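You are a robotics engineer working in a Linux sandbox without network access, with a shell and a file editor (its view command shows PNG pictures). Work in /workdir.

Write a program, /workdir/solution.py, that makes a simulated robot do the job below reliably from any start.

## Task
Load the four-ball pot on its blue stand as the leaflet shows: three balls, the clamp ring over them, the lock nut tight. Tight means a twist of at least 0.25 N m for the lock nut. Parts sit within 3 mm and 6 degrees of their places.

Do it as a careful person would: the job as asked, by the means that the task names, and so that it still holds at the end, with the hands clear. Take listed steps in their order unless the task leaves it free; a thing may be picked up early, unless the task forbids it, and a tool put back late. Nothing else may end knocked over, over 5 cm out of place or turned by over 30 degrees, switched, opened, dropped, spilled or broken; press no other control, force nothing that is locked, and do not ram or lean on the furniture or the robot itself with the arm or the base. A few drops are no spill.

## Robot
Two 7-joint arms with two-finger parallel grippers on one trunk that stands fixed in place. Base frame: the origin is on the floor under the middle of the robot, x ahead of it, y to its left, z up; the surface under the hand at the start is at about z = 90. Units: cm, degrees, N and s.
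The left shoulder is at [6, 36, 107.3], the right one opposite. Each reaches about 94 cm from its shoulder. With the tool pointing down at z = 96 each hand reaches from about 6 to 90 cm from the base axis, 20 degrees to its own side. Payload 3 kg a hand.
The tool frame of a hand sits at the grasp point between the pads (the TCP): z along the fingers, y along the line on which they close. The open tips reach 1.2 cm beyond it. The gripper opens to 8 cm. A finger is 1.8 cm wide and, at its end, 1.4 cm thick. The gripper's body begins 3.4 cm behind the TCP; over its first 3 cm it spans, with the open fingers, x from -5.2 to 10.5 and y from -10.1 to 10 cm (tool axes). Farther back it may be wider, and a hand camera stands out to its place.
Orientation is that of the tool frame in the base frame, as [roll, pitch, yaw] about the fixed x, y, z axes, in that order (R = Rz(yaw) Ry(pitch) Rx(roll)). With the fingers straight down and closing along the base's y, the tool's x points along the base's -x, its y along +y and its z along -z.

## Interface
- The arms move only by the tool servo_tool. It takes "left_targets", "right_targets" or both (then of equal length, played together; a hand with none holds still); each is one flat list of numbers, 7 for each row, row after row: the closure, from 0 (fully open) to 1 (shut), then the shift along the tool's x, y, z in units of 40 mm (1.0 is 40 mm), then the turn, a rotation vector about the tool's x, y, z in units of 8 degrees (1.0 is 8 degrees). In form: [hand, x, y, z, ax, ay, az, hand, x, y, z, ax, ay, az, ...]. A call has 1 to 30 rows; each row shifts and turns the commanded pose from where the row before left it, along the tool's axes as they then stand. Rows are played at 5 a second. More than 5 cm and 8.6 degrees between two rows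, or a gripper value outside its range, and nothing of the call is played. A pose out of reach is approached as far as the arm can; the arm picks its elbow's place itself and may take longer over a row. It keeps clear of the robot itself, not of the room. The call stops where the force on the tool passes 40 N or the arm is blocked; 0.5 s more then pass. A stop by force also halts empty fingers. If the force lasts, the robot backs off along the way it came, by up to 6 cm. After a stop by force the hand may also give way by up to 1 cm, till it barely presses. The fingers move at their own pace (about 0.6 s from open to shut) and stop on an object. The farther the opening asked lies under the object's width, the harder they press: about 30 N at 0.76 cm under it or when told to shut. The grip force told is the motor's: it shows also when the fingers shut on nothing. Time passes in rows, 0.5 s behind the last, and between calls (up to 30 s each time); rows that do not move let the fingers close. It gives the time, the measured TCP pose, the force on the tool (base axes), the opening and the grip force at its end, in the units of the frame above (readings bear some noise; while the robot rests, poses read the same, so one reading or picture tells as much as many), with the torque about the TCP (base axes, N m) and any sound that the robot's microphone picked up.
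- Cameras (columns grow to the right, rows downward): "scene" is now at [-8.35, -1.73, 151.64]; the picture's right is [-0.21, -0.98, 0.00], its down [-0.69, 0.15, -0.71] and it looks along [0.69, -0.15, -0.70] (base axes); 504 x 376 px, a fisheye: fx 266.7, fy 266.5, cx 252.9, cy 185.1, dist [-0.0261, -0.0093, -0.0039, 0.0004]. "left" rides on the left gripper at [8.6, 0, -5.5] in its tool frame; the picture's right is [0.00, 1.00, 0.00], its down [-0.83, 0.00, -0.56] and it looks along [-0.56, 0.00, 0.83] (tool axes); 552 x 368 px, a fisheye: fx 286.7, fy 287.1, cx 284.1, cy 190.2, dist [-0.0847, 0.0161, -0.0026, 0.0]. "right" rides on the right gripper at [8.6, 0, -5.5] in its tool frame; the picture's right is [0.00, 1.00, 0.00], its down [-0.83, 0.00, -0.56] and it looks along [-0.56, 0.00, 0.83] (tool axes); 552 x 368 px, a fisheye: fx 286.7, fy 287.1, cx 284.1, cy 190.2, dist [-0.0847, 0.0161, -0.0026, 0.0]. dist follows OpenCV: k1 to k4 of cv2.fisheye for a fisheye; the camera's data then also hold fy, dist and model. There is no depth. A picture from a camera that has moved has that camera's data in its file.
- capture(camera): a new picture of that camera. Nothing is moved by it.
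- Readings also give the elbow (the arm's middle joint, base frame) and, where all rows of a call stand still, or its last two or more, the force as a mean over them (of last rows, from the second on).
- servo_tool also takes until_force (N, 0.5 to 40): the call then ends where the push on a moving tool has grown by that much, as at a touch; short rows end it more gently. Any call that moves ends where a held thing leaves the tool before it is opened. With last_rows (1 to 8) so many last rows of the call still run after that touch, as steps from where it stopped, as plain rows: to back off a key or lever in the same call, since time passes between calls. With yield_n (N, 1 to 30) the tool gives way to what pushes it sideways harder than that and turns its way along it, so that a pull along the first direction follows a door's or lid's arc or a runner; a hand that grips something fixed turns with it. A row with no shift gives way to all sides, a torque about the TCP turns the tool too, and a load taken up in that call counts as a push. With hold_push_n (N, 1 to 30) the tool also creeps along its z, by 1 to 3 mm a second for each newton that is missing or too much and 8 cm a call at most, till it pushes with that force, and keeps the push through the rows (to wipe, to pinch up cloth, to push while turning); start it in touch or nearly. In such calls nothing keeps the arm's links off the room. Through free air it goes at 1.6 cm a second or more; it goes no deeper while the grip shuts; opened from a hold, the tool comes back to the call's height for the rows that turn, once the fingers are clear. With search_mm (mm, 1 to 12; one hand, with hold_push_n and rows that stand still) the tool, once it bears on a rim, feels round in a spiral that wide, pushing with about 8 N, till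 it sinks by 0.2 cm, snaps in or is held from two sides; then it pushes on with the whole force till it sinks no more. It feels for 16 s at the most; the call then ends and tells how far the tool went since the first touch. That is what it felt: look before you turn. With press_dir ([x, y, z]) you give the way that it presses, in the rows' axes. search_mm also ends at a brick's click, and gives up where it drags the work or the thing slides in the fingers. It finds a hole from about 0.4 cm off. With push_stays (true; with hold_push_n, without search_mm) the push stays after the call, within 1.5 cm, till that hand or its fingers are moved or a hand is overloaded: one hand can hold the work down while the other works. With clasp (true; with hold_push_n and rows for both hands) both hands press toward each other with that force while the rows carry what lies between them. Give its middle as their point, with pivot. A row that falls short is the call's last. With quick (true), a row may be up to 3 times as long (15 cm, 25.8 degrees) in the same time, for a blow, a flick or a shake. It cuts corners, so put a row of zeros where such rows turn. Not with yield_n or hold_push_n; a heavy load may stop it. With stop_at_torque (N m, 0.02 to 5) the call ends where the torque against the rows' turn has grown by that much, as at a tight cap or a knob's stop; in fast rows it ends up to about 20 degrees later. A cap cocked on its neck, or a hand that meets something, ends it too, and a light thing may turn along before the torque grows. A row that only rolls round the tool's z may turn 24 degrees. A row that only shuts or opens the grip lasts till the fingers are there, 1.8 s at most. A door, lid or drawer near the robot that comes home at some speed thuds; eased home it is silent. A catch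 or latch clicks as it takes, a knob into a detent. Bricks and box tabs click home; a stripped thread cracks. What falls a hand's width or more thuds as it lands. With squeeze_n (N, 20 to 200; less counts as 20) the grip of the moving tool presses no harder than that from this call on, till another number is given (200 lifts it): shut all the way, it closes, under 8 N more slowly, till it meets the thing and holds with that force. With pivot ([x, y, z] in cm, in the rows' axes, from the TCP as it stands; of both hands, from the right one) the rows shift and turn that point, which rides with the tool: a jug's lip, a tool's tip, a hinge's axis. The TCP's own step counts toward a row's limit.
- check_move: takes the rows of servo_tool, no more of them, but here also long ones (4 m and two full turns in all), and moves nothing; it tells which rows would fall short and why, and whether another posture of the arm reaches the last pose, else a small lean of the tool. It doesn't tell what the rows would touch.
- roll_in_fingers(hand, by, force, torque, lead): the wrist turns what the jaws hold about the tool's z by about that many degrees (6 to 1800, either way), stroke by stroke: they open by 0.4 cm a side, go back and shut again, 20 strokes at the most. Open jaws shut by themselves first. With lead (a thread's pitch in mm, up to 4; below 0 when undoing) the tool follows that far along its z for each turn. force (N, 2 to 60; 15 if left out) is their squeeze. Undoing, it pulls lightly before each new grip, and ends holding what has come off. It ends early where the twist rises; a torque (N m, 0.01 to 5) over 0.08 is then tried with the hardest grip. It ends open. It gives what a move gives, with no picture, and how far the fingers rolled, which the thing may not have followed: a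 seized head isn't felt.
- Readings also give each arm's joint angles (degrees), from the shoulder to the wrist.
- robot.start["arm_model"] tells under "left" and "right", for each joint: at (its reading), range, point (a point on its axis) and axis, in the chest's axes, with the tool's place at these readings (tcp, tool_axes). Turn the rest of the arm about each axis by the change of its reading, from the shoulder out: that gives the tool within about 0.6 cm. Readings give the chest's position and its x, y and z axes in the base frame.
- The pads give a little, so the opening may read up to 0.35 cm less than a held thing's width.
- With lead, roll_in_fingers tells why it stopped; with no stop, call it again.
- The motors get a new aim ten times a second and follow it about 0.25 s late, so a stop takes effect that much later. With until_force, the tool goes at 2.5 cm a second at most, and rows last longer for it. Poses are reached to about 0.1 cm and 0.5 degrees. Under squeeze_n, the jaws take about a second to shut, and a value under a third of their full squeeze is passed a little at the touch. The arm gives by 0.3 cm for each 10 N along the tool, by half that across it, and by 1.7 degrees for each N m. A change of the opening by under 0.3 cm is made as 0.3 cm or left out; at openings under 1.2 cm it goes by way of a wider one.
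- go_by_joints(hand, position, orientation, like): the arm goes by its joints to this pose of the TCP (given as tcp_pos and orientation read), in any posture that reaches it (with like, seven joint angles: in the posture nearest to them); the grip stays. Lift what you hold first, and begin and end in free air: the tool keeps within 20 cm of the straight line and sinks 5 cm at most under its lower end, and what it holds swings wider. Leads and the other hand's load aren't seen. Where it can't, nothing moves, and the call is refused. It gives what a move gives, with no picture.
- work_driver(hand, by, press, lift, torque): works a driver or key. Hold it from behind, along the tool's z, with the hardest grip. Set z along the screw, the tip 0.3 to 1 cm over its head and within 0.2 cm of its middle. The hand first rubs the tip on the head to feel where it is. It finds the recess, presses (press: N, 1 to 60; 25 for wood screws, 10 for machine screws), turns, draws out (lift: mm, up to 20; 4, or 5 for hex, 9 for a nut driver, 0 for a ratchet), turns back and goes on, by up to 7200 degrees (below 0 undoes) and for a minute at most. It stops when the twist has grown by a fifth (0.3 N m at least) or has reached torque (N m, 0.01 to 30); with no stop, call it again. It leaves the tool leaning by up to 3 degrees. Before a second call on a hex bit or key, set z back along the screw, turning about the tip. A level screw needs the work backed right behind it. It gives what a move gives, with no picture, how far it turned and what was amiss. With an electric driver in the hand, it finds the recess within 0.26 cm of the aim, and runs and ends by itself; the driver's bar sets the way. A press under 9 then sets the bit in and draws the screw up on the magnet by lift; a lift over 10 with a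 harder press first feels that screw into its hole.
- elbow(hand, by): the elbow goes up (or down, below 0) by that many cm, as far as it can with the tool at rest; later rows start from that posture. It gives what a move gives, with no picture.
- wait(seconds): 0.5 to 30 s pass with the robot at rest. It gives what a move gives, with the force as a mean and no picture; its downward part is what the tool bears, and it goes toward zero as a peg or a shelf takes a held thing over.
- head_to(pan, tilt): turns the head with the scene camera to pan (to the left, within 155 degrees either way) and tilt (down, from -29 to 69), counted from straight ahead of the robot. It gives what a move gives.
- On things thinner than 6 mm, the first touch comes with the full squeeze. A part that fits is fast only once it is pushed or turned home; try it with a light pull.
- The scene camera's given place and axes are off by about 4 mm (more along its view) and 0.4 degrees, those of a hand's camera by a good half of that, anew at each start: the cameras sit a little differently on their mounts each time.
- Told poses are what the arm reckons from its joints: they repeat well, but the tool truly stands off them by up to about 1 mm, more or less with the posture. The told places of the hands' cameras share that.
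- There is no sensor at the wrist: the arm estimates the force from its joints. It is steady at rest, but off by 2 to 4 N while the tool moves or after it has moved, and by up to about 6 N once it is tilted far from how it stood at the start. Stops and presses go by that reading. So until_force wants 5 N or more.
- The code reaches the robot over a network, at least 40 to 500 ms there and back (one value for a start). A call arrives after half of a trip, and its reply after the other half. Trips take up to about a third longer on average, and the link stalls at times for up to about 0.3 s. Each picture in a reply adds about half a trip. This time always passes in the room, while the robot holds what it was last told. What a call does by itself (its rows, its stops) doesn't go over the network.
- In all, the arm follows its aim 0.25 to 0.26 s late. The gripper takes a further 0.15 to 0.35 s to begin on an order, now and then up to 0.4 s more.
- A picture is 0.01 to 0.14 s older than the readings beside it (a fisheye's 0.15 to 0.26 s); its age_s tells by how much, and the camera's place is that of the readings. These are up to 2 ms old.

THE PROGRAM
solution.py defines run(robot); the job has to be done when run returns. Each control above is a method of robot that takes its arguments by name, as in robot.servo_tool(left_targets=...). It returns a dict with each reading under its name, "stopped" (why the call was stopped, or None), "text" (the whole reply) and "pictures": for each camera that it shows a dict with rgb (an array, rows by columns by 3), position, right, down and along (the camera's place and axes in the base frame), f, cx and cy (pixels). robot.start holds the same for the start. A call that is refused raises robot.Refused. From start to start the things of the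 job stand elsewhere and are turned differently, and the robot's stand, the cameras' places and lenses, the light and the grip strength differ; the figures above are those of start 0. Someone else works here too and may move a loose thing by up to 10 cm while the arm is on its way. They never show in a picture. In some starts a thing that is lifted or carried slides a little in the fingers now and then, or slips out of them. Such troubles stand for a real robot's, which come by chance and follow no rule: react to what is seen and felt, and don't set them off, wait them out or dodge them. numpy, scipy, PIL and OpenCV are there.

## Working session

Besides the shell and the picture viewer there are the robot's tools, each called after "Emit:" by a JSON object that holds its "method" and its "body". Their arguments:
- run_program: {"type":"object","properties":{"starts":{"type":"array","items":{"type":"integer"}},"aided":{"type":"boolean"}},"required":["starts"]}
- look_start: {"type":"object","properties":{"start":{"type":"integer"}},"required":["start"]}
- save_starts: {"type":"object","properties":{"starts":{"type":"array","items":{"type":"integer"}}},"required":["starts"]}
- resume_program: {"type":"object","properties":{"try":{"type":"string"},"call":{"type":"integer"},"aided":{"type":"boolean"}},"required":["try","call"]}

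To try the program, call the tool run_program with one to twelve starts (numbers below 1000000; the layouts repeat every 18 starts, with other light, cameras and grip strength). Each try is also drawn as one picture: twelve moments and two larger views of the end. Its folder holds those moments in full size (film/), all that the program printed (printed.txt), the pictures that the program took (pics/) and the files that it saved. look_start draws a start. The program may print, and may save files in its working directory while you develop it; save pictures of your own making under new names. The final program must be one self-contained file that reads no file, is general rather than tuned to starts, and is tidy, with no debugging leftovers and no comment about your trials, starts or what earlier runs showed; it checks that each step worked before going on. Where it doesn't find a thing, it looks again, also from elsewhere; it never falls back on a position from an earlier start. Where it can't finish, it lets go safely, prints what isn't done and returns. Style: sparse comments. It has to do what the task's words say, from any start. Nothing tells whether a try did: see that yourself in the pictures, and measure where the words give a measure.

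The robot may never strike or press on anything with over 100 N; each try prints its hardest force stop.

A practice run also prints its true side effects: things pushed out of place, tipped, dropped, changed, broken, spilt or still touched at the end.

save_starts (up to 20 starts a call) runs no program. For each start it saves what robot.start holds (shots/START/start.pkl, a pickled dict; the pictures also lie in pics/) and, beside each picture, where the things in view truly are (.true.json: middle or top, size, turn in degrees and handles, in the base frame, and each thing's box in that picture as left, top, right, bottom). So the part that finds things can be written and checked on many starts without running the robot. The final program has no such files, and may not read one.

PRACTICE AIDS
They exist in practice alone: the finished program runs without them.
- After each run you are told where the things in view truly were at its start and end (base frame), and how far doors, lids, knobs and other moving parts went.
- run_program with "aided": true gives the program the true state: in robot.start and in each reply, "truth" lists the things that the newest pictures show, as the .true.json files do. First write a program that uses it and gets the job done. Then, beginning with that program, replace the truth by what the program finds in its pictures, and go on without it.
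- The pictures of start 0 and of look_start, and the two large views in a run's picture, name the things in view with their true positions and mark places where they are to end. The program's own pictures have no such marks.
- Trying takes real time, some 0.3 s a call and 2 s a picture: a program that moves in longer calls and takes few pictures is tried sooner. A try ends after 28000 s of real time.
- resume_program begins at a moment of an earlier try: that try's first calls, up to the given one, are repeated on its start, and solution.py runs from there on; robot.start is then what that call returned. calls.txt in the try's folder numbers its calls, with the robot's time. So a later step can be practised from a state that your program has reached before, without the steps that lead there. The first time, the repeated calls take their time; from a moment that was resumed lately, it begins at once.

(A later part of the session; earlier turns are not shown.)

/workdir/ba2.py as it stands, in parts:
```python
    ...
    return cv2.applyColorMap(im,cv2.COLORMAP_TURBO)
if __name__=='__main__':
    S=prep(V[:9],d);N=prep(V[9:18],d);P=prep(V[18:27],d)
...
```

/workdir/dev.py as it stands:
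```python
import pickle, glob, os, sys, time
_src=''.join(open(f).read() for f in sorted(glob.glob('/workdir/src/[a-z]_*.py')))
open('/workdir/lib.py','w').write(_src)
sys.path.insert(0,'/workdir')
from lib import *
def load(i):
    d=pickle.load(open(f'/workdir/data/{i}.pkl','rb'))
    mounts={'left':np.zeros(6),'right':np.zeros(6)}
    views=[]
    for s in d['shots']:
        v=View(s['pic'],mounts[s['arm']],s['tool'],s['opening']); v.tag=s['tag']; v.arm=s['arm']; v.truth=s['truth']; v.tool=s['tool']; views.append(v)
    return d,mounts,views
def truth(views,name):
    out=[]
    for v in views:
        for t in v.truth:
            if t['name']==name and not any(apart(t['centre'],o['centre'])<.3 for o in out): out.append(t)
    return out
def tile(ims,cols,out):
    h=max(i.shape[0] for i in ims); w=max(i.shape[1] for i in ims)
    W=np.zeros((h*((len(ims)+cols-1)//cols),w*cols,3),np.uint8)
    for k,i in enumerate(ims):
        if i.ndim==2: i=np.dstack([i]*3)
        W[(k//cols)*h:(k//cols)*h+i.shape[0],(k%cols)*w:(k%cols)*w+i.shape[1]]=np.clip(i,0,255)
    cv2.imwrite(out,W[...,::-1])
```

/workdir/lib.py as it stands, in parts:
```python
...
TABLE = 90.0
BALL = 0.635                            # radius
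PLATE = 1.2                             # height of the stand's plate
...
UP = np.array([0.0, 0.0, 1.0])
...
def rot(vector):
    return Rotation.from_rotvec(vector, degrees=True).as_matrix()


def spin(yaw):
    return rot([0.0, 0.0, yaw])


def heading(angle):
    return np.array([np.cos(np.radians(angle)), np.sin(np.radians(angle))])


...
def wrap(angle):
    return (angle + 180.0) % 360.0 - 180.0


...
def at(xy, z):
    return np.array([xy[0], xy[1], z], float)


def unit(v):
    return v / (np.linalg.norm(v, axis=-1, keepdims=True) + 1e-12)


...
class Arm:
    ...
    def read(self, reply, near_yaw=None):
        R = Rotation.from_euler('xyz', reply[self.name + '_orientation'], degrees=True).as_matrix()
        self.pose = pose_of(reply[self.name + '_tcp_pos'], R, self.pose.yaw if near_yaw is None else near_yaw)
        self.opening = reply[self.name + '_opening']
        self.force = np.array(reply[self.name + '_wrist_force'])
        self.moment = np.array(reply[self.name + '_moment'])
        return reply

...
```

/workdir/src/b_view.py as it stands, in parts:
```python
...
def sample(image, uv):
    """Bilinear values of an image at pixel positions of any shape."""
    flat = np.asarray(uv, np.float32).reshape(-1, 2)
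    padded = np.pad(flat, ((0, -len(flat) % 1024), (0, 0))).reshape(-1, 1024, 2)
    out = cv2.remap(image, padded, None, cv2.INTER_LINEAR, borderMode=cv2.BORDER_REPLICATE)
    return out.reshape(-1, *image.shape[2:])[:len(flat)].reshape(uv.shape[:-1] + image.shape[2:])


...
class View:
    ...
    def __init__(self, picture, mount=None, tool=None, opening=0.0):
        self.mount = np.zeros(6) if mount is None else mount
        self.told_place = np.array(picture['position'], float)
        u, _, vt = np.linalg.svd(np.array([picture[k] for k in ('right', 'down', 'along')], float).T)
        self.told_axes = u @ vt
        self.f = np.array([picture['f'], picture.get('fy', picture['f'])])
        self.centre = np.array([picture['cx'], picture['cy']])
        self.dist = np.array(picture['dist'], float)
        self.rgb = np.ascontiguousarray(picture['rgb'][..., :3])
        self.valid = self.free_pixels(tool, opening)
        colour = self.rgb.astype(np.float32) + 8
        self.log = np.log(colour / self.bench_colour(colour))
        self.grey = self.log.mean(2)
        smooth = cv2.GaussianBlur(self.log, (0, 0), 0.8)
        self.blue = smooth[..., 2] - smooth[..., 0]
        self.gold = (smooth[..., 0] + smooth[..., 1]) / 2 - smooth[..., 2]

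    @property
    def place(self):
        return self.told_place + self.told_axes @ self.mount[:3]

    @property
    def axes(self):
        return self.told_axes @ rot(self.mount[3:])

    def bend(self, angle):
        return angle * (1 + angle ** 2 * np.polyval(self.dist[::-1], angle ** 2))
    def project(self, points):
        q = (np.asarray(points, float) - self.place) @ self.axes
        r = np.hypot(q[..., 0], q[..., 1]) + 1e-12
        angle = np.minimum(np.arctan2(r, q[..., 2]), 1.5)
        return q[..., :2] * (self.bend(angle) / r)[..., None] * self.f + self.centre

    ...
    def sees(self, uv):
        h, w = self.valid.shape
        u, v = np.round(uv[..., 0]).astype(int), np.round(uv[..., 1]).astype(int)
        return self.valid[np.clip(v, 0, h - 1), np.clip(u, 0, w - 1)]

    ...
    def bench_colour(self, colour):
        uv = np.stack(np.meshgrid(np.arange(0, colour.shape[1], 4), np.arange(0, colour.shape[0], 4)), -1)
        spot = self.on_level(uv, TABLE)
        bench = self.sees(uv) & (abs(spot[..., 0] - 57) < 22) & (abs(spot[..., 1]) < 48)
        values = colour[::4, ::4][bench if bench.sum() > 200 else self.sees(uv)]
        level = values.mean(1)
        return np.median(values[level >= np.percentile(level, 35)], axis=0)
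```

View /workdir/v/a.png

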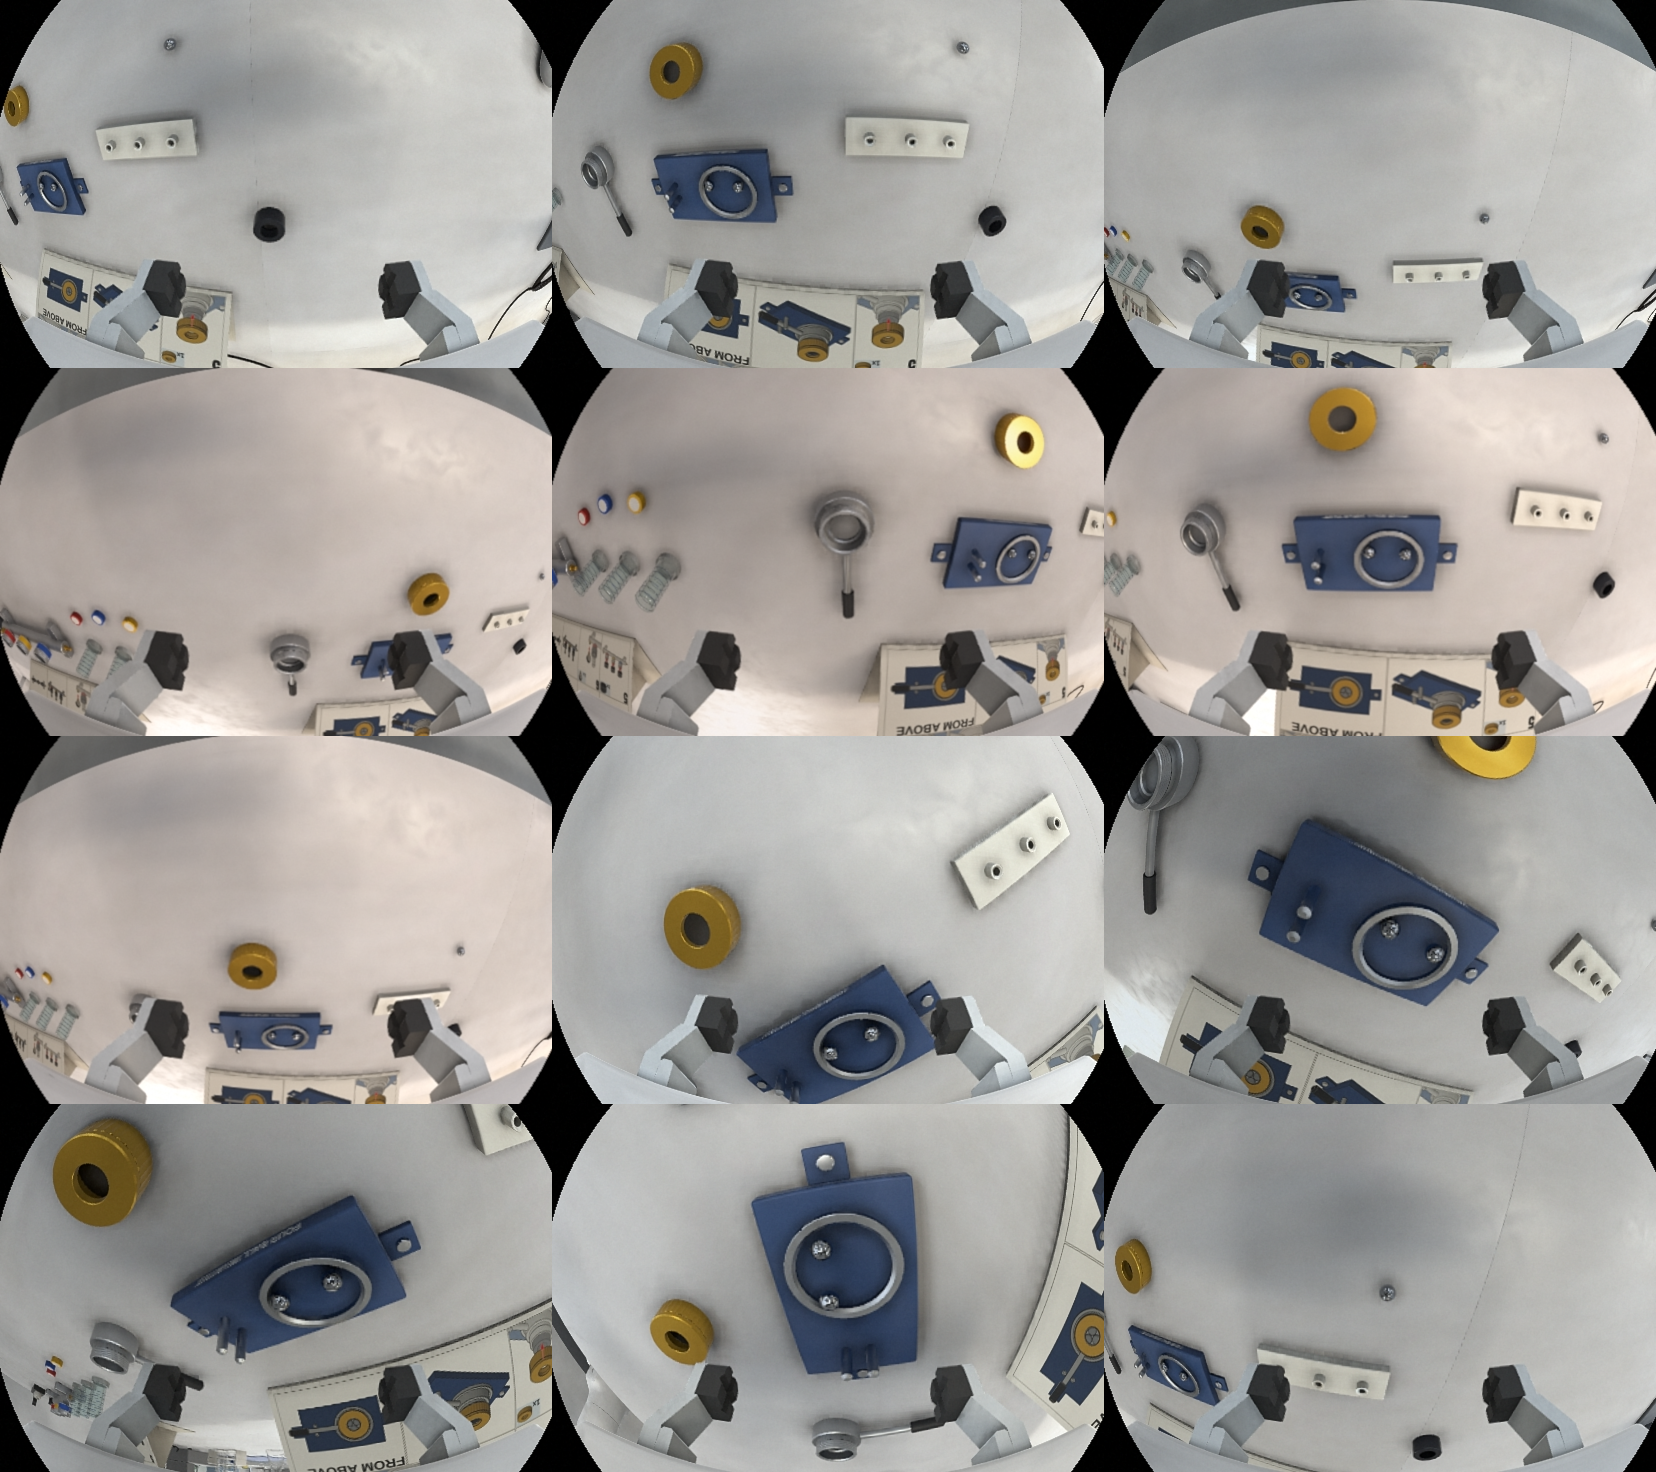

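```bash
cd /workdir; python3 - <<'E'
import re
s=open('src/b_view.py').read()
old=s[s.index("        colour = self.rgb.astype(np.float32) + 8"):s.index("    @property\n    def place")]
new='''        colour = self.rgb.astype(np.float32)
        colour = cv2.GaussianBlur(colour / self.bench_colour(colour), (0, 0), 0.6)
        red, green, blue = cv2.split(colour)
        self.grey = np.minimum(colour.mean(2), 1.3)
        self.blue = blue - red
        self.gold = (red + green) / 2 - blue

'''
s=s.replace(old,new)
s=s.replace("return np.median(values[level >= np.percentile(level, 35)], axis=0)","return np.median(values[level >= np.percentile(level, 35)], axis=0) + 1")
open('src/b_view.py','w').write(s)
E
cat > src/c_shapes.py <<'E'
# ---------------------------------------------------------------- things and their edges

def circle(radius, height, centre=(0.0, 0.0), count=48):
    """Edge points as rows of place, tangent and outward direction."""
    angle = np.linspace(0, 2 * np.pi, count, endpoint=False)
    out = np.stack([np.cos(angle), np.sin(angle), 0 * angle], 1)
    return np.stack([at(centre, height) + radius * out, np.cross(UP, out), out], 1)


def line(a, b, out, count=10):
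    points = np.linspace(a, b, count)
    return np.stack([points, 0 * points + unit(points[-1] - points[0]), 0 * points + out], 1)


def facing(edge, eye):
    return np.einsum('ij,ij->i', eye - edge[:, 0], edge[:, 2]) > 0


def outline(lower, upper, eye):
    """An upright wall shows its foot where it faces the eye, and its top elsewhere."""
    return np.concatenate([lower[facing(lower, eye)], upper[~facing(upper, eye)]])


def rod_sides(start, end, radius, height, eye):
    side = unit(np.cross([1.0, 0.0, 0.0], eye - [0.0, 0.0, height]))
    return np.concatenate([line([start, 0, height] + s * radius, [end, 0, height] + s * radius, s, 8)
                           for s in (side, -side)])


class Thing:
    """A rigid thing. `p` is the middle of its foot; `edges` lists (points, channel, sign of the inside)."""
    free = (0, 1)

    def __init__(self, p, yaw=0.0, tilt=(0.0, 0.0)):
        self.state = np.array([*p, yaw, *tilt], float)
        self.support = 0.0

    @property
    def p(self):
        return self.state[:3]

    @property
    def yaw(self):
        return self.state[3]

    @property
    def R(self):
        return rot([*self.state[4:], 0.0]) @ spin(self.yaw)

    def to_base(self, points):
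        return np.asarray(points, float) @ self.R.T + self.p

    def to_own(self, points):
        return (points - self.p) @ self.R


class Stand(Thing):
    free = (0, 1, 3)

    def edges(self, eye):
        def sides(z):
            return np.concatenate(
                [line([-4.4, s * 4.5, z], [8.9, s * 4.5, z], [0, s, 0], 20) for s in (-1, 1)] +
                [line([x, s * 1.9, z], [x, s * 4.0, z], [np.sign(x), 0, 0], 6) for s in (-1, 1) for x in (-5.0, 9.5)])
        return [(outline(sides(0.0), sides(PLATE), eye), 'blue', 1), (circle(3.55, 1.8), 'blue', -1)]


def edge_marks(thing, view, reach, hidden=None):
    """Seeks each edge point of a thing along its normal: own points, normals, pixels found and strength."""
    offsets = np.arange(-reach - 1.0, reach + 1.01, 0.5)
    marks = []
    for edge, channel, sign in thing.edges(thing.to_own(view.place)):
        own = edge[:, 0]
        uv, ahead, out = view.project(thing.to_base([own, own + 0.01 * edge[:, 1], own + 0.01 * edge[:, 2]]))
        along = unit(ahead - uv)
        normal = along[:, ::-1] * [1, -1]
        normal *= np.sign(np.sum(normal * (out - uv), 1))[:, None]
        track = uv[:, None] + offsets[:, None] * normal[:, None]
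        clear = view.sees(track).all(1)
        if hidden is not None:
            clear &= ~hidden(thing.to_base(own), view)
        if not clear.any():
            continue
        values = sum(sample(getattr(view, channel), track + k * along[:, None]) for k in (-1, 0, 1)) / 3
        fall = values[:, :-2] - values[:, 2:]
        fall = fall * sign if sign else abs(fall)
        best = 1 + np.argmax(fall[:, 1:-1] * np.exp(-0.5 * (offsets[2:-2] / reach) ** 2), 1)
        a, b, c = (fall[np.arange(len(own)), best + k] for k in (-1, 0, 1))
        shift = offsets[1 + best] + 0.5 * np.clip(0.5 * (c - a) / np.maximum(2 * b - a - c, 1e-4), -1, 1)
        strength = np.clip((b - 0.012) / 0.04, 0, 1)
        marks.append(np.column_stack([own, normal, uv + shift[:, None] * normal, strength])[clear])
    return np.concatenate(marks) if marks else np.zeros((0, 8))


def fit(thing, views, reaches=(6, 3, 2), free=None, mounts=(), hidden=None):
    """Moves a thing, and the given camera mounts, till its edges lie on those in the pictures."""
    free = list(thing.free if free is None else free)
    first = np.concatenate([thing.state[free], *mounts])
    slack = np.concatenate([np.array([3.0, 3.0, 1.0, 20.0, 6.0, 6.0])[free]] + [np.full(6, 0.35)] * len(mounts))

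    def misses(x):
        thing.state[free] = x[:len(free)]
        for mount, values in zip(mounts, x[len(free):].reshape(-1, 6)):
            mount[:] = values
        return [np.sum((view.project(thing.to_base(m[:, :3])) - m[:, 5:7]) * m[:, 3:5], 1)
                for view, m in zip(views, marks)]

    x = first
    for reach in reaches:
        marks = [edge_marks(thing, view, reach, hidden) for view in views]
        strength = np.concatenate(marks)[:, 7]
        if len(strength) < 12:
            thing.support = 0.0
            return thing
        x = least_squares(lambda x: np.concatenate([np.concatenate(misses(x)) * strength, (x - first) / slack]), x,
                          loss='cauchy', f_scale=reach / 4, x_scale=slack, max_nfev=12, diff_step=1e-6).x
        miss = np.concatenate(misses(x))
    thing.support = float(np.mean(strength * np.exp(-0.5 * (miss / 0.8) ** 2)))
    return thing


# ---------------------------------------------------------------- finding things

class Patch:
    """A square grid over part of the bench."""

    def __init__(self, lo, hi, step):
        self.lo, self.step = np.array(lo[:2], float), step
        self.xy = np.stack(np.meshgrid(*(np.arange(a, b, step) for a, b in zip(lo[:2], hi[:2])), indexing='ij'), -1)

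    def level(self, z):
        return np.dstack([self.xy, np.broadcast_to(z, self.xy.shape[:2])])

    def seen(self, view, image, z):
        """A picture's channel as it would lie at height z; NaN where it is unseen or far."""
        points = self.level(z)
        uv = view.project(points)
        ray = view.place - points
        near = view.sees(uv) & (np.hypot(ray[..., 0], ray[..., 1]) < 1.9 * ray[..., 2]) & (ray[..., 2] < 45)
        return np.where(near, sample(image, uv), np.nan).astype(np.float32)


def agreed(layers, part=0.5):
    """A quantile over those views that see each cell; 0 where none does."""
    layers = np.sort(layers, 0)
    count = np.isfinite(layers).sum(0)
    index = np.floor(np.maximum(count - 1, 0) * part).astype(int)
    return np.nan_to_num(np.take_along_axis(layers, index[None], 0)[0])


def find_stand(views):
    patch = Patch((32, -50), (92, 50), 0.25)
    blue = agreed([patch.seen(v, v.blue / (v.grey + 0.1), TABLE + PLATE) for v in views], 0.3)
    mask = cv2.morphologyEx((blue > 0.3).astype(np.uint8), cv2.MORPH_CLOSE, np.ones((7, 7), np.uint8))
    labels, count = ndimage.label(mask)
    found = []
    for label in range(1, count + 1):
        cells = patch.xy[labels == label]
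        if not 60 < len(cells) * patch.step ** 2 < 260:
            continue
        centre, size, angle = cv2.minAreaRect(cells.astype(np.float32))
        for yaw in angle + (90 if size[1] > size[0] else 0) + np.array([0, 180]):
            stand = Stand(at(cells.mean(0) - 2.4 * heading(yaw), TABLE), wrap(yaw))
            found.append(fit(stand, views, (12, 8, 6)))
    return found
E
cat > t3.py <<'E'
from dev import *
for i in range(18):
    d,m,V=load(i)
    S=[v for v in V if v.tag=='survey']; C=[v for v in V if v.tag=='cal']
    t=time.time(); f=find_stand(S); st=max(f,key=lambda s:s.support); sup=[round(s.support,2) for s in f]; p0=st.state.copy()
    fit(st,S+C,(14,8,4,2,2),mounts=list(m.values()))
    print(i,sup,p0[[0,1,3]].round(2),st.state[[0,1,3]].round(2),round(st.support,2),m['left'].round(2),m['right'].round(2),round(time.time()-t,1))
    pickle.dump((st.state,m),open(f'data/cal{i}.pkl','wb'))
E
python3 t3.py
```

```text
0 [0.16, 0.26] [ 65.    -6.29 -89.35] [ 65.04  -6.06 -89.99] 0.5 [-0.05 -0.15  0.04 -0.07  0.59 -0.15] [-0.41  0.12 -0.39 -0.42  0.16  0.06] 1.0
1 [0.19, 0.35] [ 64.83   9.   -89.64] [ 65.14   9.06 -90.28] 0.49 [-0.17  0.05 -0.28 -0.22  0.4   0.5 ] [ 0.24  0.21  0.22 -0.06 -0.23  0.36] 1.0
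2 [0.15, 0.28] [ 65.11   8.98 -89.15] [ 65.06   9.   -90.01] 0.52 [ 0.06 -0.   -0.37 -0.18  0.18  0.09] [-0.29 -0.18  0.34  0.13  0.25  0.25] 0.9
3 [0.22, 0.43] [ 64.73  -5.96 -89.53] [ 65.03  -6.04 -89.82] 0.52 [-0.17  0.04  0.1  -0.41  0.23  0.03] [-0.07 -0.07  0.21 -0.74 -0.04 -0.07] 0.8
4 [0.21, 0.39] [ 69.99   8.98 -89.64] [ 70.     9.17 -90.05] 0.52 [ 0.14 -0.08 -0.21 -0.26  0.1   0.4 ] [ 0.22  0.03 -0.13 -0.05  0.01 -0.03] 0.8
5 [0.21, 0.4] [ 65.2   -1.14 -89.58] [ 65.03  -0.98 -89.87] 0.56 [ 0.05  0.01 -0.1  -0.42  0.09  0.41] [ 0.15 -0.24 -0.17 -0.16  0.01 -0.38] 0.8
6 [0.2, 0.34] [ 75.02 -10.91 -89.13] [ 75.08 -10.89 -89.81] 0.55 [ 0.09  0.27 -0.4  -0.27  0.39 -0.39] [ 0.15 -0.1   0.17 -0.13 -0.17 -0.23] 0.9
7 [0.19, 0.36] [ 64.85  13.79 -89.7 ] [ 65.08  14.04 -89.85] 0.49 [ 0.05 -0.01 -0.21 -0.35  0.41  0.02] [ 0.21  0.16 -0.33  0.04 -0.67  0.39] 0.9
8 [0.22, 0.37] [ 59.78  -1.   -89.87] [ 60.06  -0.96 -89.84] 0.54 [ 0.03  0.01 -0.35 -0.29  0.32 -0.13] [-0.27 -0.02  0.22 -0.69  0.5  -0.06] 0.8
9 [0.17, 0.3] [ 64.76  -5.89 -89.95] [ 64.99  -5.91 -89.68] 0.49 [ 0.06 -0.01 -0.26 -0.4  -0.06 -0.25] [ 0.11 -0.14 -0.11 -0.77 -0.18 -0.41] 0.8
10 [0.2, 0.34] [ 59.72   3.96 -89.84] [ 60.04   4.08 -89.96] 0.61 [ 0.09 -0.06 -0.15 -0.68  0.16  0.1 ] [-0.11  0.25 -0.35 -0.33  0.01  0.09] 0.9
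11 [0.17, 0.28] [ 59.87   4.   -89.61] [ 60.07   4.01 -89.99] 0.58 [ 0.18  0.19 -0.36 -0.45  0.13  0.19] [-0.21 -0.16 -0.17 -0.6   0.14 -0.1 ] 0.8
12 [0.16, 0.3] [ 65.09   4.02 -89.17] [ 65.07   3.97 -90.07] 0.46 [-0.12 -0.22 -0.29 -0.48  0.24  0.06] [-0.15  0.12 -0.37  0.13 -0.18 -0.1 ] 0.8
13 [0.2, 0.35] [ 69.8   -5.78 -89.91] [ 70.09  -5.91 -89.92] 0.55 [ 0.13  0.06 -0.44 -0.25 -0.17 -0.14] [ 0.06  0.01  0.06 -0.42 -0.25 -0.1 ] 0.8
14 [0.21, 0.37] [ 59.72  -0.95 -90.  ] [ 59.92  -0.92 -90.05] 0.56 [-0.31  0.08  0.07 -0.47  0.19  0.06] [ 0.14  0.22 -0.08  0.13 -0.04 -0.24] 0.7
15 [0.21, 0.31] [ 59.76  -1.28 -90.07] [ 60.01  -0.92 -90.1 ] 0.6 [-0.18  0.13 -0.47 -0.25  0.49 -0.18] [ 0.5   0.09 -0.06 -0.33 -0.03 -0.07] 0.8
16 [0.25, 0.45] [ 64.89  -6.42 -89.88] [ 65.1   -6.07 -90.08] 0.53 [ 0.06  0.13  0.11  0.    0.26 -0.06] [ 0.18  0.03  0.41 -0.3   0.3   0.03] 0.7
17 [0.24, 0.45] [ 64.7    3.85 -89.66] [ 65.04   4.11 -90.04] 0.58 [-0.    0.12  0.61 -0.36  0.26 -0.07] [ 0.    0.04 -0.24 -0.23  0.09  0.09] 0.8
```

```bash
cd /workdir; cat >> dev.py <<'E'
def loadcal(i):
    d,m,V=load(i); st,mm=pickle.load(open(f'/workdir/data/cal{i}.pkl','rb'))
    for k in m: m[k][:]=mm[k]
    return d,m,V,Stand(st[:3],st[3])
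def overlay(v,things,centre,half=(100,80),sc=3,chan=None,found=True):
    c=v.project(np.array(centre,float)).round().astype(int); c=np.clip(c,-150,700)
    src=v.rgb if chan is None else np.dstack([np.clip(chan(v),0,255)]*3).astype(np.uint8)
    im=cv2.copyMakeBorder(src,600,600,600,600,0)[c[1]+600-half[1]:c[1]+600+half[1],c[0]+600-half[0]:c[0]+600+half[0]]
    im=cv2.resize(im,None,fx=sc,fy=sc,interpolation=cv2.INTER_CUBIC)
    def px(u): return tuple(int(a) for a in np.round((u-c+half+.5)*sc-.5))
    for t in things:
        m=edge_marks(t,v,2)
        for r in m:
            cv2.circle(im,px(v.project(t.to_base(r[:3]))),1,(255,0,0),-1)
            if found and r[7]>.5: im[np.clip(px(r[5:7])[1],0,im.shape[0]-1),np.clip(px(r[5:7])[0],0,im.shape[1]-1)]=(0,255,0)
    return im
E
cat > t4.py <<'E'
from dev import *
d,m,V,st=loadcal(10)
C=[v for v in V if v.tag=='cal']
tile([overlay(v,[st],st.to_base([2,0,1]),(135,120),2,ch) for v in C[1:7:2]+C[4:5] for ch in (None,lambda v:60+v.blue*500,lambda v:v.grey*200)][:9],3,'v/a.png')
E
python3 t4.py
```

```text
(no output)
```

View /workdir/v/a.png

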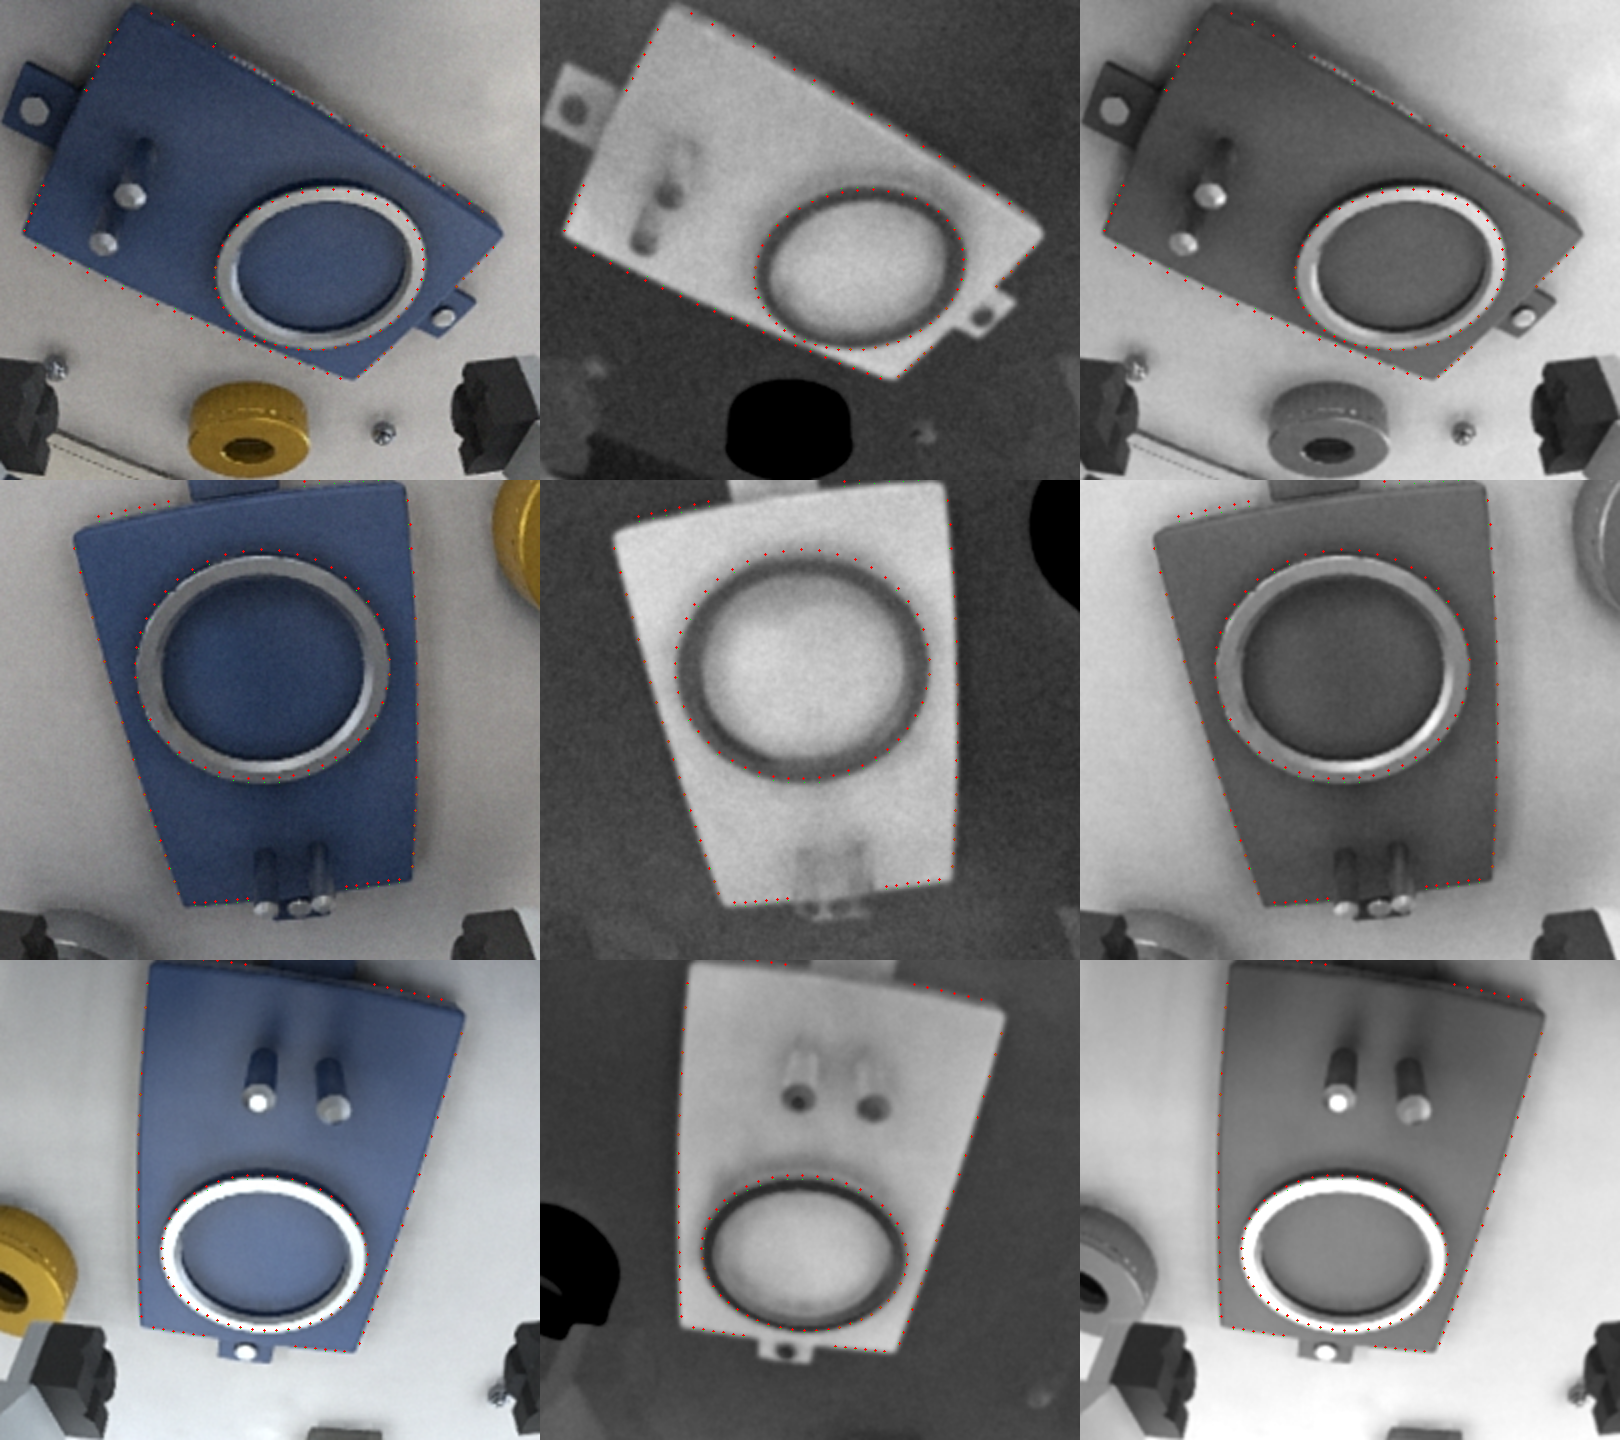

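```bash
cd /workdir; cat > dims.py <<'E'
from dev import *
def fitdims(cls,make,dims0,views,mounts,free,reaches=(4,2,2,1.5),slack=.3):
    """fits pose, mounts and named dimensions"""
    th=make; names=list(dims0); th.d=dict(dims0)
    x=np.concatenate([th.state[free],[dims0[n] for n in names],*mounts]); x0=x.copy()
    def setx(x):
        th.state[free]=x[:len(free)]; th.d=dict(zip(names,x[len(free):len(free)+len(names)]))
        for mt,v in zip(mounts,x[len(free)+len(names):].reshape(-1,6)): mt[:]=v
    for reach in reaches:
        setx(x); eyes=[th.to_own(v.place) for v in views]; M=[]
        for v,e in zip(views,eyes):
            m=edge_marks(th,v,reach); allp=np.concatenate([a[0][:,0] for a in th.edges(e)])
            idx=np.argmin(np.linalg.norm(m[:,None,:3]-allp[None],axis=-1),1) if len(m) else np.zeros(0,int)
            # linear model of the points in the dims
            J=[]
            for n in names:
                th.d[n]+=1e-6; q=np.concatenate([a[0][:,0] for a in th.edges(e)]); th.d[n]-=1e-6
                J.append((q-allp)[idx]/1e-6 if len(q)==len(allp) else 0*allp[idx])
            M.append((m,np.array(J)))
        xd=x[len(free):len(free)+len(names)].copy()
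        def res(x):
            setx(x); dd=x[len(free):len(free)+len(names)]-xd
            return np.concatenate([np.sum((v.project(th.to_base(m[:,:3]+np.tensordot(dd,J,1)))-m[:,5:7])*m[:,3:5],1)*m[:,7] for v,(m,J) in zip(views,M)]+[(x-x0)[len(free):]/slack])
        s=least_squares(res,x,loss='cauchy',f_scale=.5,max_nfev=15); x=s.x
    setx(x); return th,np.median(abs(s.fun))
if __name__=='__main__':
  class S2(Thing):
    def edges(s,eye):
        d=s.d
        def sides(z,e):
            return np.concatenate([line([-4.4,k*(d['w']+e),z],[8.9,k*(d['w']+e),z],[0,k,0],20) for k in (-1,1)]+
              [line([x,k*1.9,z],[x,k*4,z],[np.sign(x),0,0],6) for k in (-1,1) for x in (d['x0']-e,d['x1']+e)])
        up=sides(d['h'],0); lo=sides(0,d['e'])
        return [(up[~facing(up,eye)],'grey',-1),(lo[facing(lo,eye)],'blue',1),(circle(d['ro'],d['hs']),'grey',1),(circle(d['ri'],d['hi']),'grey',-1)]+\
          [(circle(d['rp'],d['hp'],(d['xp'],k*d['yp']),10),'grey',1) for k in (-1,1)]+[(circle(d['rs'],d['hsc'],(x,0),10),'grey',1) for x in (d['s0'],d['s1'])]
  D0=dict(w=4.5,x0=-5,x1=9.5,h=1.2,e=0,ro=3.55,hs=1.95,ri=2.95,hi=1.8,rp=.4,hp=3.85,xp=7.1,yp=.95,rs=.45,hsc=.6,s0=-6.3,s1=10.8)
  out=[]
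  for i in range(18):
    d,m,V,st=loadcal(i); VV=[v for v in V if v.tag in('cal','survey') and np.linalg.norm(v.place-st.p)<38]
    th,r=fitdims(S2,S2(st.p,st.yaw),D0,VV,list(m.values()),[0,1,3])
    out.append([th.d[n] for n in D0]); print(i,th.state[[0,1,3]].round(2),round(r,2),m['left'].round(2),m['right'].round(2))
  for n,a,b in zip(D0,np.median(out,0),np.std(out,0)): print(n,round(a,3),round(b,3))
E
python3 dims.py
```

```text
0 [ 64.98  -6.03 -90.01] 0.36 [-0.06  0.04  0.24  0.39  0.64 -0.41] [-0.38  0.24 -0.31 -0.05  0.26  0.13]
1 [ 65.07   9.02 -90.48] 0.43 [-0.01 -0.2   0.24 -0.06 -0.05  0.51] [ 0.39  0.11  0.66  0.4  -0.53  0.57]
2 [ 65.04   8.96 -90.12] 0.37 [ 0.17  0.01  0.02  0.13 -0.15  0.22] [-0.28 -0.21  0.76  0.25  0.26  0.29]
3 [ 64.97  -6.01 -89.8 ] 0.41 [-0.26  0.26  0.31  0.44  0.59 -0.13] [-0.06  0.04  0.45 -0.21  0.05  0.04]
4 [ 70.02   9.14 -90.15] 0.42 [ 0.2   0.01 -0.06 -0.22 -0.09  0.63] [0.13 0.1  0.01 0.05 0.23 0.06]
5 [ 64.99  -0.93 -89.3 ] 0.44 [-0.11  0.04 -0.05 -0.1   0.56 -0.22] [ 0.04 -0.36 -0.22 -0.34  0.36 -0.41]
6 [ 75.08 -10.9  -90.01] 0.31 [ 0.09  0.23 -0.32 -0.27  0.37 -0.31] [ 0.2  -0.1   0.26  0.02 -0.33 -0.11]
7 [ 65.06  14.02 -90.11] 0.39 [ 0.13 -0.16  0.25 -0.23  0.19  0.1 ] [ 0.27  0.15  0.03  0.39 -0.84  0.33]
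8 [ 60.04  -0.95 -89.82] 0.39 [ 0.05 -0.04  0.01 -0.12  0.23 -0.19] [-0.29 -0.08  0.56 -0.58  0.58 -0.15]
9 [ 64.95  -5.94 -89.81] 0.32 [ 0.08  0.01  0.05 -0.23 -0.17 -0.24] [ 0.13 -0.02  0.17 -0.26 -0.25 -0.24]
10 [ 59.96   3.97 -90.02] 0.34 [ 0.09 -0.03  0.16 -0.37 -0.12  0.15] [-0.02  0.18 -0.05 -0.08 -0.31  0.16]
11 [ 60.04   4.   -90.19] 0.4 [ 0.27  0.18 -0.08 -0.27 -0.15  0.19] [-0.09 -0.14  0.12 -0.29 -0.19  0.13]
12 [ 65.01   4.03 -90.74] 0.46 [-0.01 -0.11 -0.22 -0.09  0.09  0.22] [ 0.09  0.2  -0.24  0.59 -0.6   0.74]
13 [ 70.08  -5.91 -89.98] 0.35 [ 0.23  0.11 -0.37 -0.16 -0.51 -0.03] [ 0.05  0.06  0.18 -0.33 -0.26 -0.12]
14 [ 59.93  -0.93 -90.05] 0.36 [-0.27  0.08  0.22 -0.52  0.08  0.24] [ 0.1   0.26  0.04  0.25  0.01 -0.23]
15 [ 59.98  -0.9  -89.92] 0.3 [-0.16  0.08 -0.16 -0.14  0.45 -0.17] [ 0.43  0.06  0.22 -0.22  0.21 -0.13]
16 [ 65.07  -6.07 -89.93] 0.35 [ 0.12  0.21  0.36  0.28  0.05 -0.09] [ 0.13  0.03  0.63 -0.26  0.51 -0.  ]
17 [ 65.04   4.06 -90.14] 0.36 [ 0.1   0.2   0.74 -0.29 -0.08  0.01] [-0.07  0.16 -0.11 -0.04  0.24  0.19]
w 4.475 0.03
x0 -4.953 0.038
x1 9.488 0.055
h 1.042 0.129
e -0.091 0.057
ro 3.497 0.02
hs 1.708 0.127
ri 2.881 0.018
hi 1.486 0.131
rp 0.38 0.006
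hp 3.732 0.12
xp 7.018 0.04
yp 0.919 0.004
rs 0.462 0.006
hsc 0.597 0.127
s0 -6.196 0.035
s1 10.71 0.065
```

```bash
cd /workdir; python3 - <<'E'
s=open('src/c_shapes.py').read()
a=s.index("class Stand(Thing):"); b=s.index("def edge_marks")
new='''class Stand(Thing):
    free = (0, 1, 3)
    pins = ((7.0, -0.92), (7.0, 0.92))
    screws = ((-6.2, 0.0), (10.7, 0.0))

    def edges(self, eye):
        def sides(inset, z):
            return np.concatenate(
                [line([-4.4, s * (4.5 - inset), z], [8.9, s * (4.5 - inset), z], [0, s, 0], 20) for s in (-1, 1)] +
                [line([x, s * 1.9, z], [x, s * 4.0, z], [np.sign(x), 0, 0], 6)
                 for s in (-1, 1) for x in (inset - 5.0, 9.5 - inset)])
        foot, top = sides(0.1, 0.0), sides(0.03, 1.13)
        return ([(foot[facing(foot, eye)], 'blue', 1), (top[~facing(top, eye)], 'grey', -1),
                 (circle(3.5, 1.8), 'grey', 1), (circle(2.88, 1.6, count=24), 'grey', -1)] +
                [(circle(0.38, 3.85, pin, 10), 'grey', 1) for pin in self.pins] +
                [(circle(0.46, 0.7, screw, 10), 'grey', 1) for screw in self.screws])


class Pot(Thing):
    free = (0, 1, 3)

    def edges(self, eye):
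        return [(circle(1.9, 3.6), 'grey', 0), (circle(2.25, 3.6), 'grey', 0), (circle(2.75, 2.1), 'grey', 0),
                (rod_sides(9.3, 12.2, 0.6, 1.4, eye), 'grey', -1)]


class Ring(Thing):
    def edges(self, eye):
        return [(outline(circle(1.8, 0.0), circle(1.8, 2.1), eye), 'grey', -1), (circle(1.0, 2.1, count=24), 'grey', 0)]


class Nut(Thing):
    def edges(self, eye):
        return [(outline(circle(2.8, 0.0), circle(2.8, 2.1), eye), 'gold', 1), (circle(1.2, 2.1, count=32), 'grey', -1)]


class Ball(Thing):
    def edges(self, eye):
        sight = unit(eye - BALL * UP)
        across = unit(np.cross(sight, [1.0, 0.3, 0.0]))
        edge = circle(BALL, 0.0, count=28) @ np.array([across, np.cross(sight, across), sight])
        edge[:, 0, 2] += BALL
        return [(edge, 'grey', 0)]


'''
s=s[:a]+new+s[b:]
open('src/c_shapes.py','w').write(s)
E
python3 t3.py
cat >> dev.py <<'E'
CLS={'ball pot':'Pot','clamp ring':'Ring','lock nut':'Nut','test ball':'Ball'}
def thing_of(t):
    c=np.array(t['centre'],float); c[2]=t['foot_top_z'][0]
    if t['name']=='ball pot': c[:2]-=4.85*heading(t['yaw'])
    return globals()[CLS[t['name']]](c,t['yaw'] if t['name']=='ball pot' else 0)
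def closeups(V,name):
    out=[]
    for v in V:
        if v.tag.endswith(name):
            ts=[t for t in v.truth if t['name']==name]
            if ts: out.append((v,thing_of(min(ts,key=lambda t:np.linalg.norm(v.project(thing_of(t).p)-v.centre)))))
    return out
E
cat > t4.py <<'E'
from dev import *
name=sys.argv[1]; ims=[]
for i in eval(sys.argv[2]):
    d,m,V,st=loadcal(i)
    for v,t in closeups(V,name):
        if name!='test ball': fit(t,[v])
        k=np.linalg.norm(v.place-t.p)
        sc=int(np.clip(k/ (3.5 if name!='test ball' else 2.5) ,3,8)); h=130//sc if name!='test ball' else 80//sc
        ims.append(overlay(v,[t],t.p+[0,0,1.5 if name!='test ball' else .6],(h,h),sc,found=False))
tile(ims,6 if name!='test ball' else 10,'v/a.png')
E
python3 t4.py "ball pot" "range(0,15)"
```

```text
0 [0.14, 0.21] [ 64.96  -6.15 -89.96] [ 64.99  -6.04 -90.06] 0.66 [ 0.03 -0.17  0.27 -0.04  0.39 -0.09] [-0.37  0.18 -0.24 -0.12  0.19  0.1 ] 1.4
1 [0.21, 0.42] [ 64.81   8.99 -90.17] [ 65.15   9.05 -90.38] 0.56 [-0.08  0.1  -0.09 -0.08  0.17  0.56] [0.18 0.28 0.47 0.04 0.01 0.29] 1.3
2 [0.16, 0.35] [ 65.1    8.98 -89.62] [ 65.05   8.97 -90.06] 0.67 [ 0.11  0.05 -0.18  0.01  0.04  0.18] [-0.31 -0.2   0.55  0.03  0.31  0.19] 1.1
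3 [0.26, 0.55] [ 64.74  -5.95 -89.82] [ 65.01  -6.05 -89.92] 0.64 [-0.09  0.16  0.25 -0.04 -0.03  0.03] [-0.06 -0.05  0.36 -0.59 -0.07 -0.01] 1.4
4 [0.25, 0.53] [ 69.98   8.98 -90.  ] [ 70.01   9.13 -90.14] 0.63 [ 0.18 -0.   -0.02 -0.15 -0.05  0.52] [ 0.17  0.08  0.06  0.07  0.09 -0.04] 1.1
5 [0.23, 0.44] [ 65.18  -1.11 -89.41] [ 65.01  -0.99 -89.62] 0.62 [ 0.12  0.03  0.12 -0.36 -0.16  0.39] [ 0.12 -0.18 -0.02 -0.01  0.1  -0.42] 1.2
6 [0.2, 0.35] [ 75.1  -10.87 -89.8 ] [ 75.06 -10.92 -89.98] 0.66 [ 0.15  0.38 -0.27 -0.05  0.18 -0.32] [ 0.14 -0.03  0.37  0.05 -0.17 -0.14] 1.1
7 [0.25, 0.5] [ 64.87  13.81 -90.06] [ 65.07  14.02 -90.08] 0.61 [ 0.09  0.05 -0.04 -0.19  0.33  0.09] [ 0.02  0.29 -0.08  0.19 -0.24  0.19] 1.3
8 [0.23, 0.45] [ 59.77  -0.98 -90.13] [ 60.06  -0.96 -89.99] 0.65 [ 0.12  0.08 -0.13 -0.11  0.07 -0.1 ] [-0.28 -0.01  0.42 -0.66  0.56 -0.08] 1.2
9 [0.25, 0.47] [ 64.76  -5.86 -90.05] [ 64.97  -5.93 -89.85] 0.67 [ 0.13  0.07 -0.02 -0.25 -0.29 -0.14] [ 0.12 -0.04  0.09 -0.48 -0.22 -0.31] 1.2
10 [0.27, 0.51] [ 59.69   3.97 -89.93] [ 60.     4.04 -89.94] 0.69 [ 0.13  0.03  0.03 -0.46 -0.04  0.13] [-0.12  0.22 -0.16 -0.29  0.03  0.09] 1.3
11 [0.2, 0.4] [ 59.85   4.03 -89.85] [ 60.05   3.98 -90.01] 0.69 [ 0.25  0.25 -0.18 -0.27 -0.1   0.19] [-0.27 -0.15  0.06 -0.52  0.3  -0.08] 1.2
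12 [0.2, 0.44] [ 65.1    4.08 -89.99] [ 65.     3.99 -90.2 ] 0.56 [-0.02 -0.15 -0.18 -0.14  0.02  0.07] [-0.05 -0.05 -0.11 -0.12 -0.25 -0.22] 1.3
13 [0.26, 0.46] [ 69.84  -5.75 -90.05] [ 70.08  -5.92 -89.94] 0.65 [ 0.19  0.11 -0.25 -0.13 -0.37 -0.13] [ 0.02  0.08  0.27 -0.27 -0.18 -0.13] 1.5
14 [0.22, 0.46] [ 59.74  -0.91 -89.88] [ 59.92  -0.94 -89.96] 0.69 [-0.25  0.14  0.23 -0.3   0.04  0.06] [ 0.13  0.3   0.06  0.35 -0.04 -0.24] 1.1
15 [0.25, 0.39] [ 59.74  -1.27 -90.12] [ 59.99  -0.92 -90.01] 0.71 [-0.08  0.14 -0.24 -0.17  0.2  -0.12] [ 0.45  0.14  0.12 -0.2   0.11 -0.1 ] 1.4
16 [0.26, 0.52] [ 64.89  -6.36 -90.04] [ 65.08  -6.08 -90.05] 0.64 [ 0.13  0.2   0.31  0.24  0.01 -0.05] [ 0.18  0.03  0.57 -0.26  0.34  0.04] 1.2
17 [0.21, 0.51] [ 64.77   3.9  -89.63] [ 65.03   4.05 -90.05] 0.69 [ 0.08  0.16  0.81 -0.24 -0.05 -0.04] [-0.03  0.14 -0.    0.01  0.14  0.05] 1.2
```

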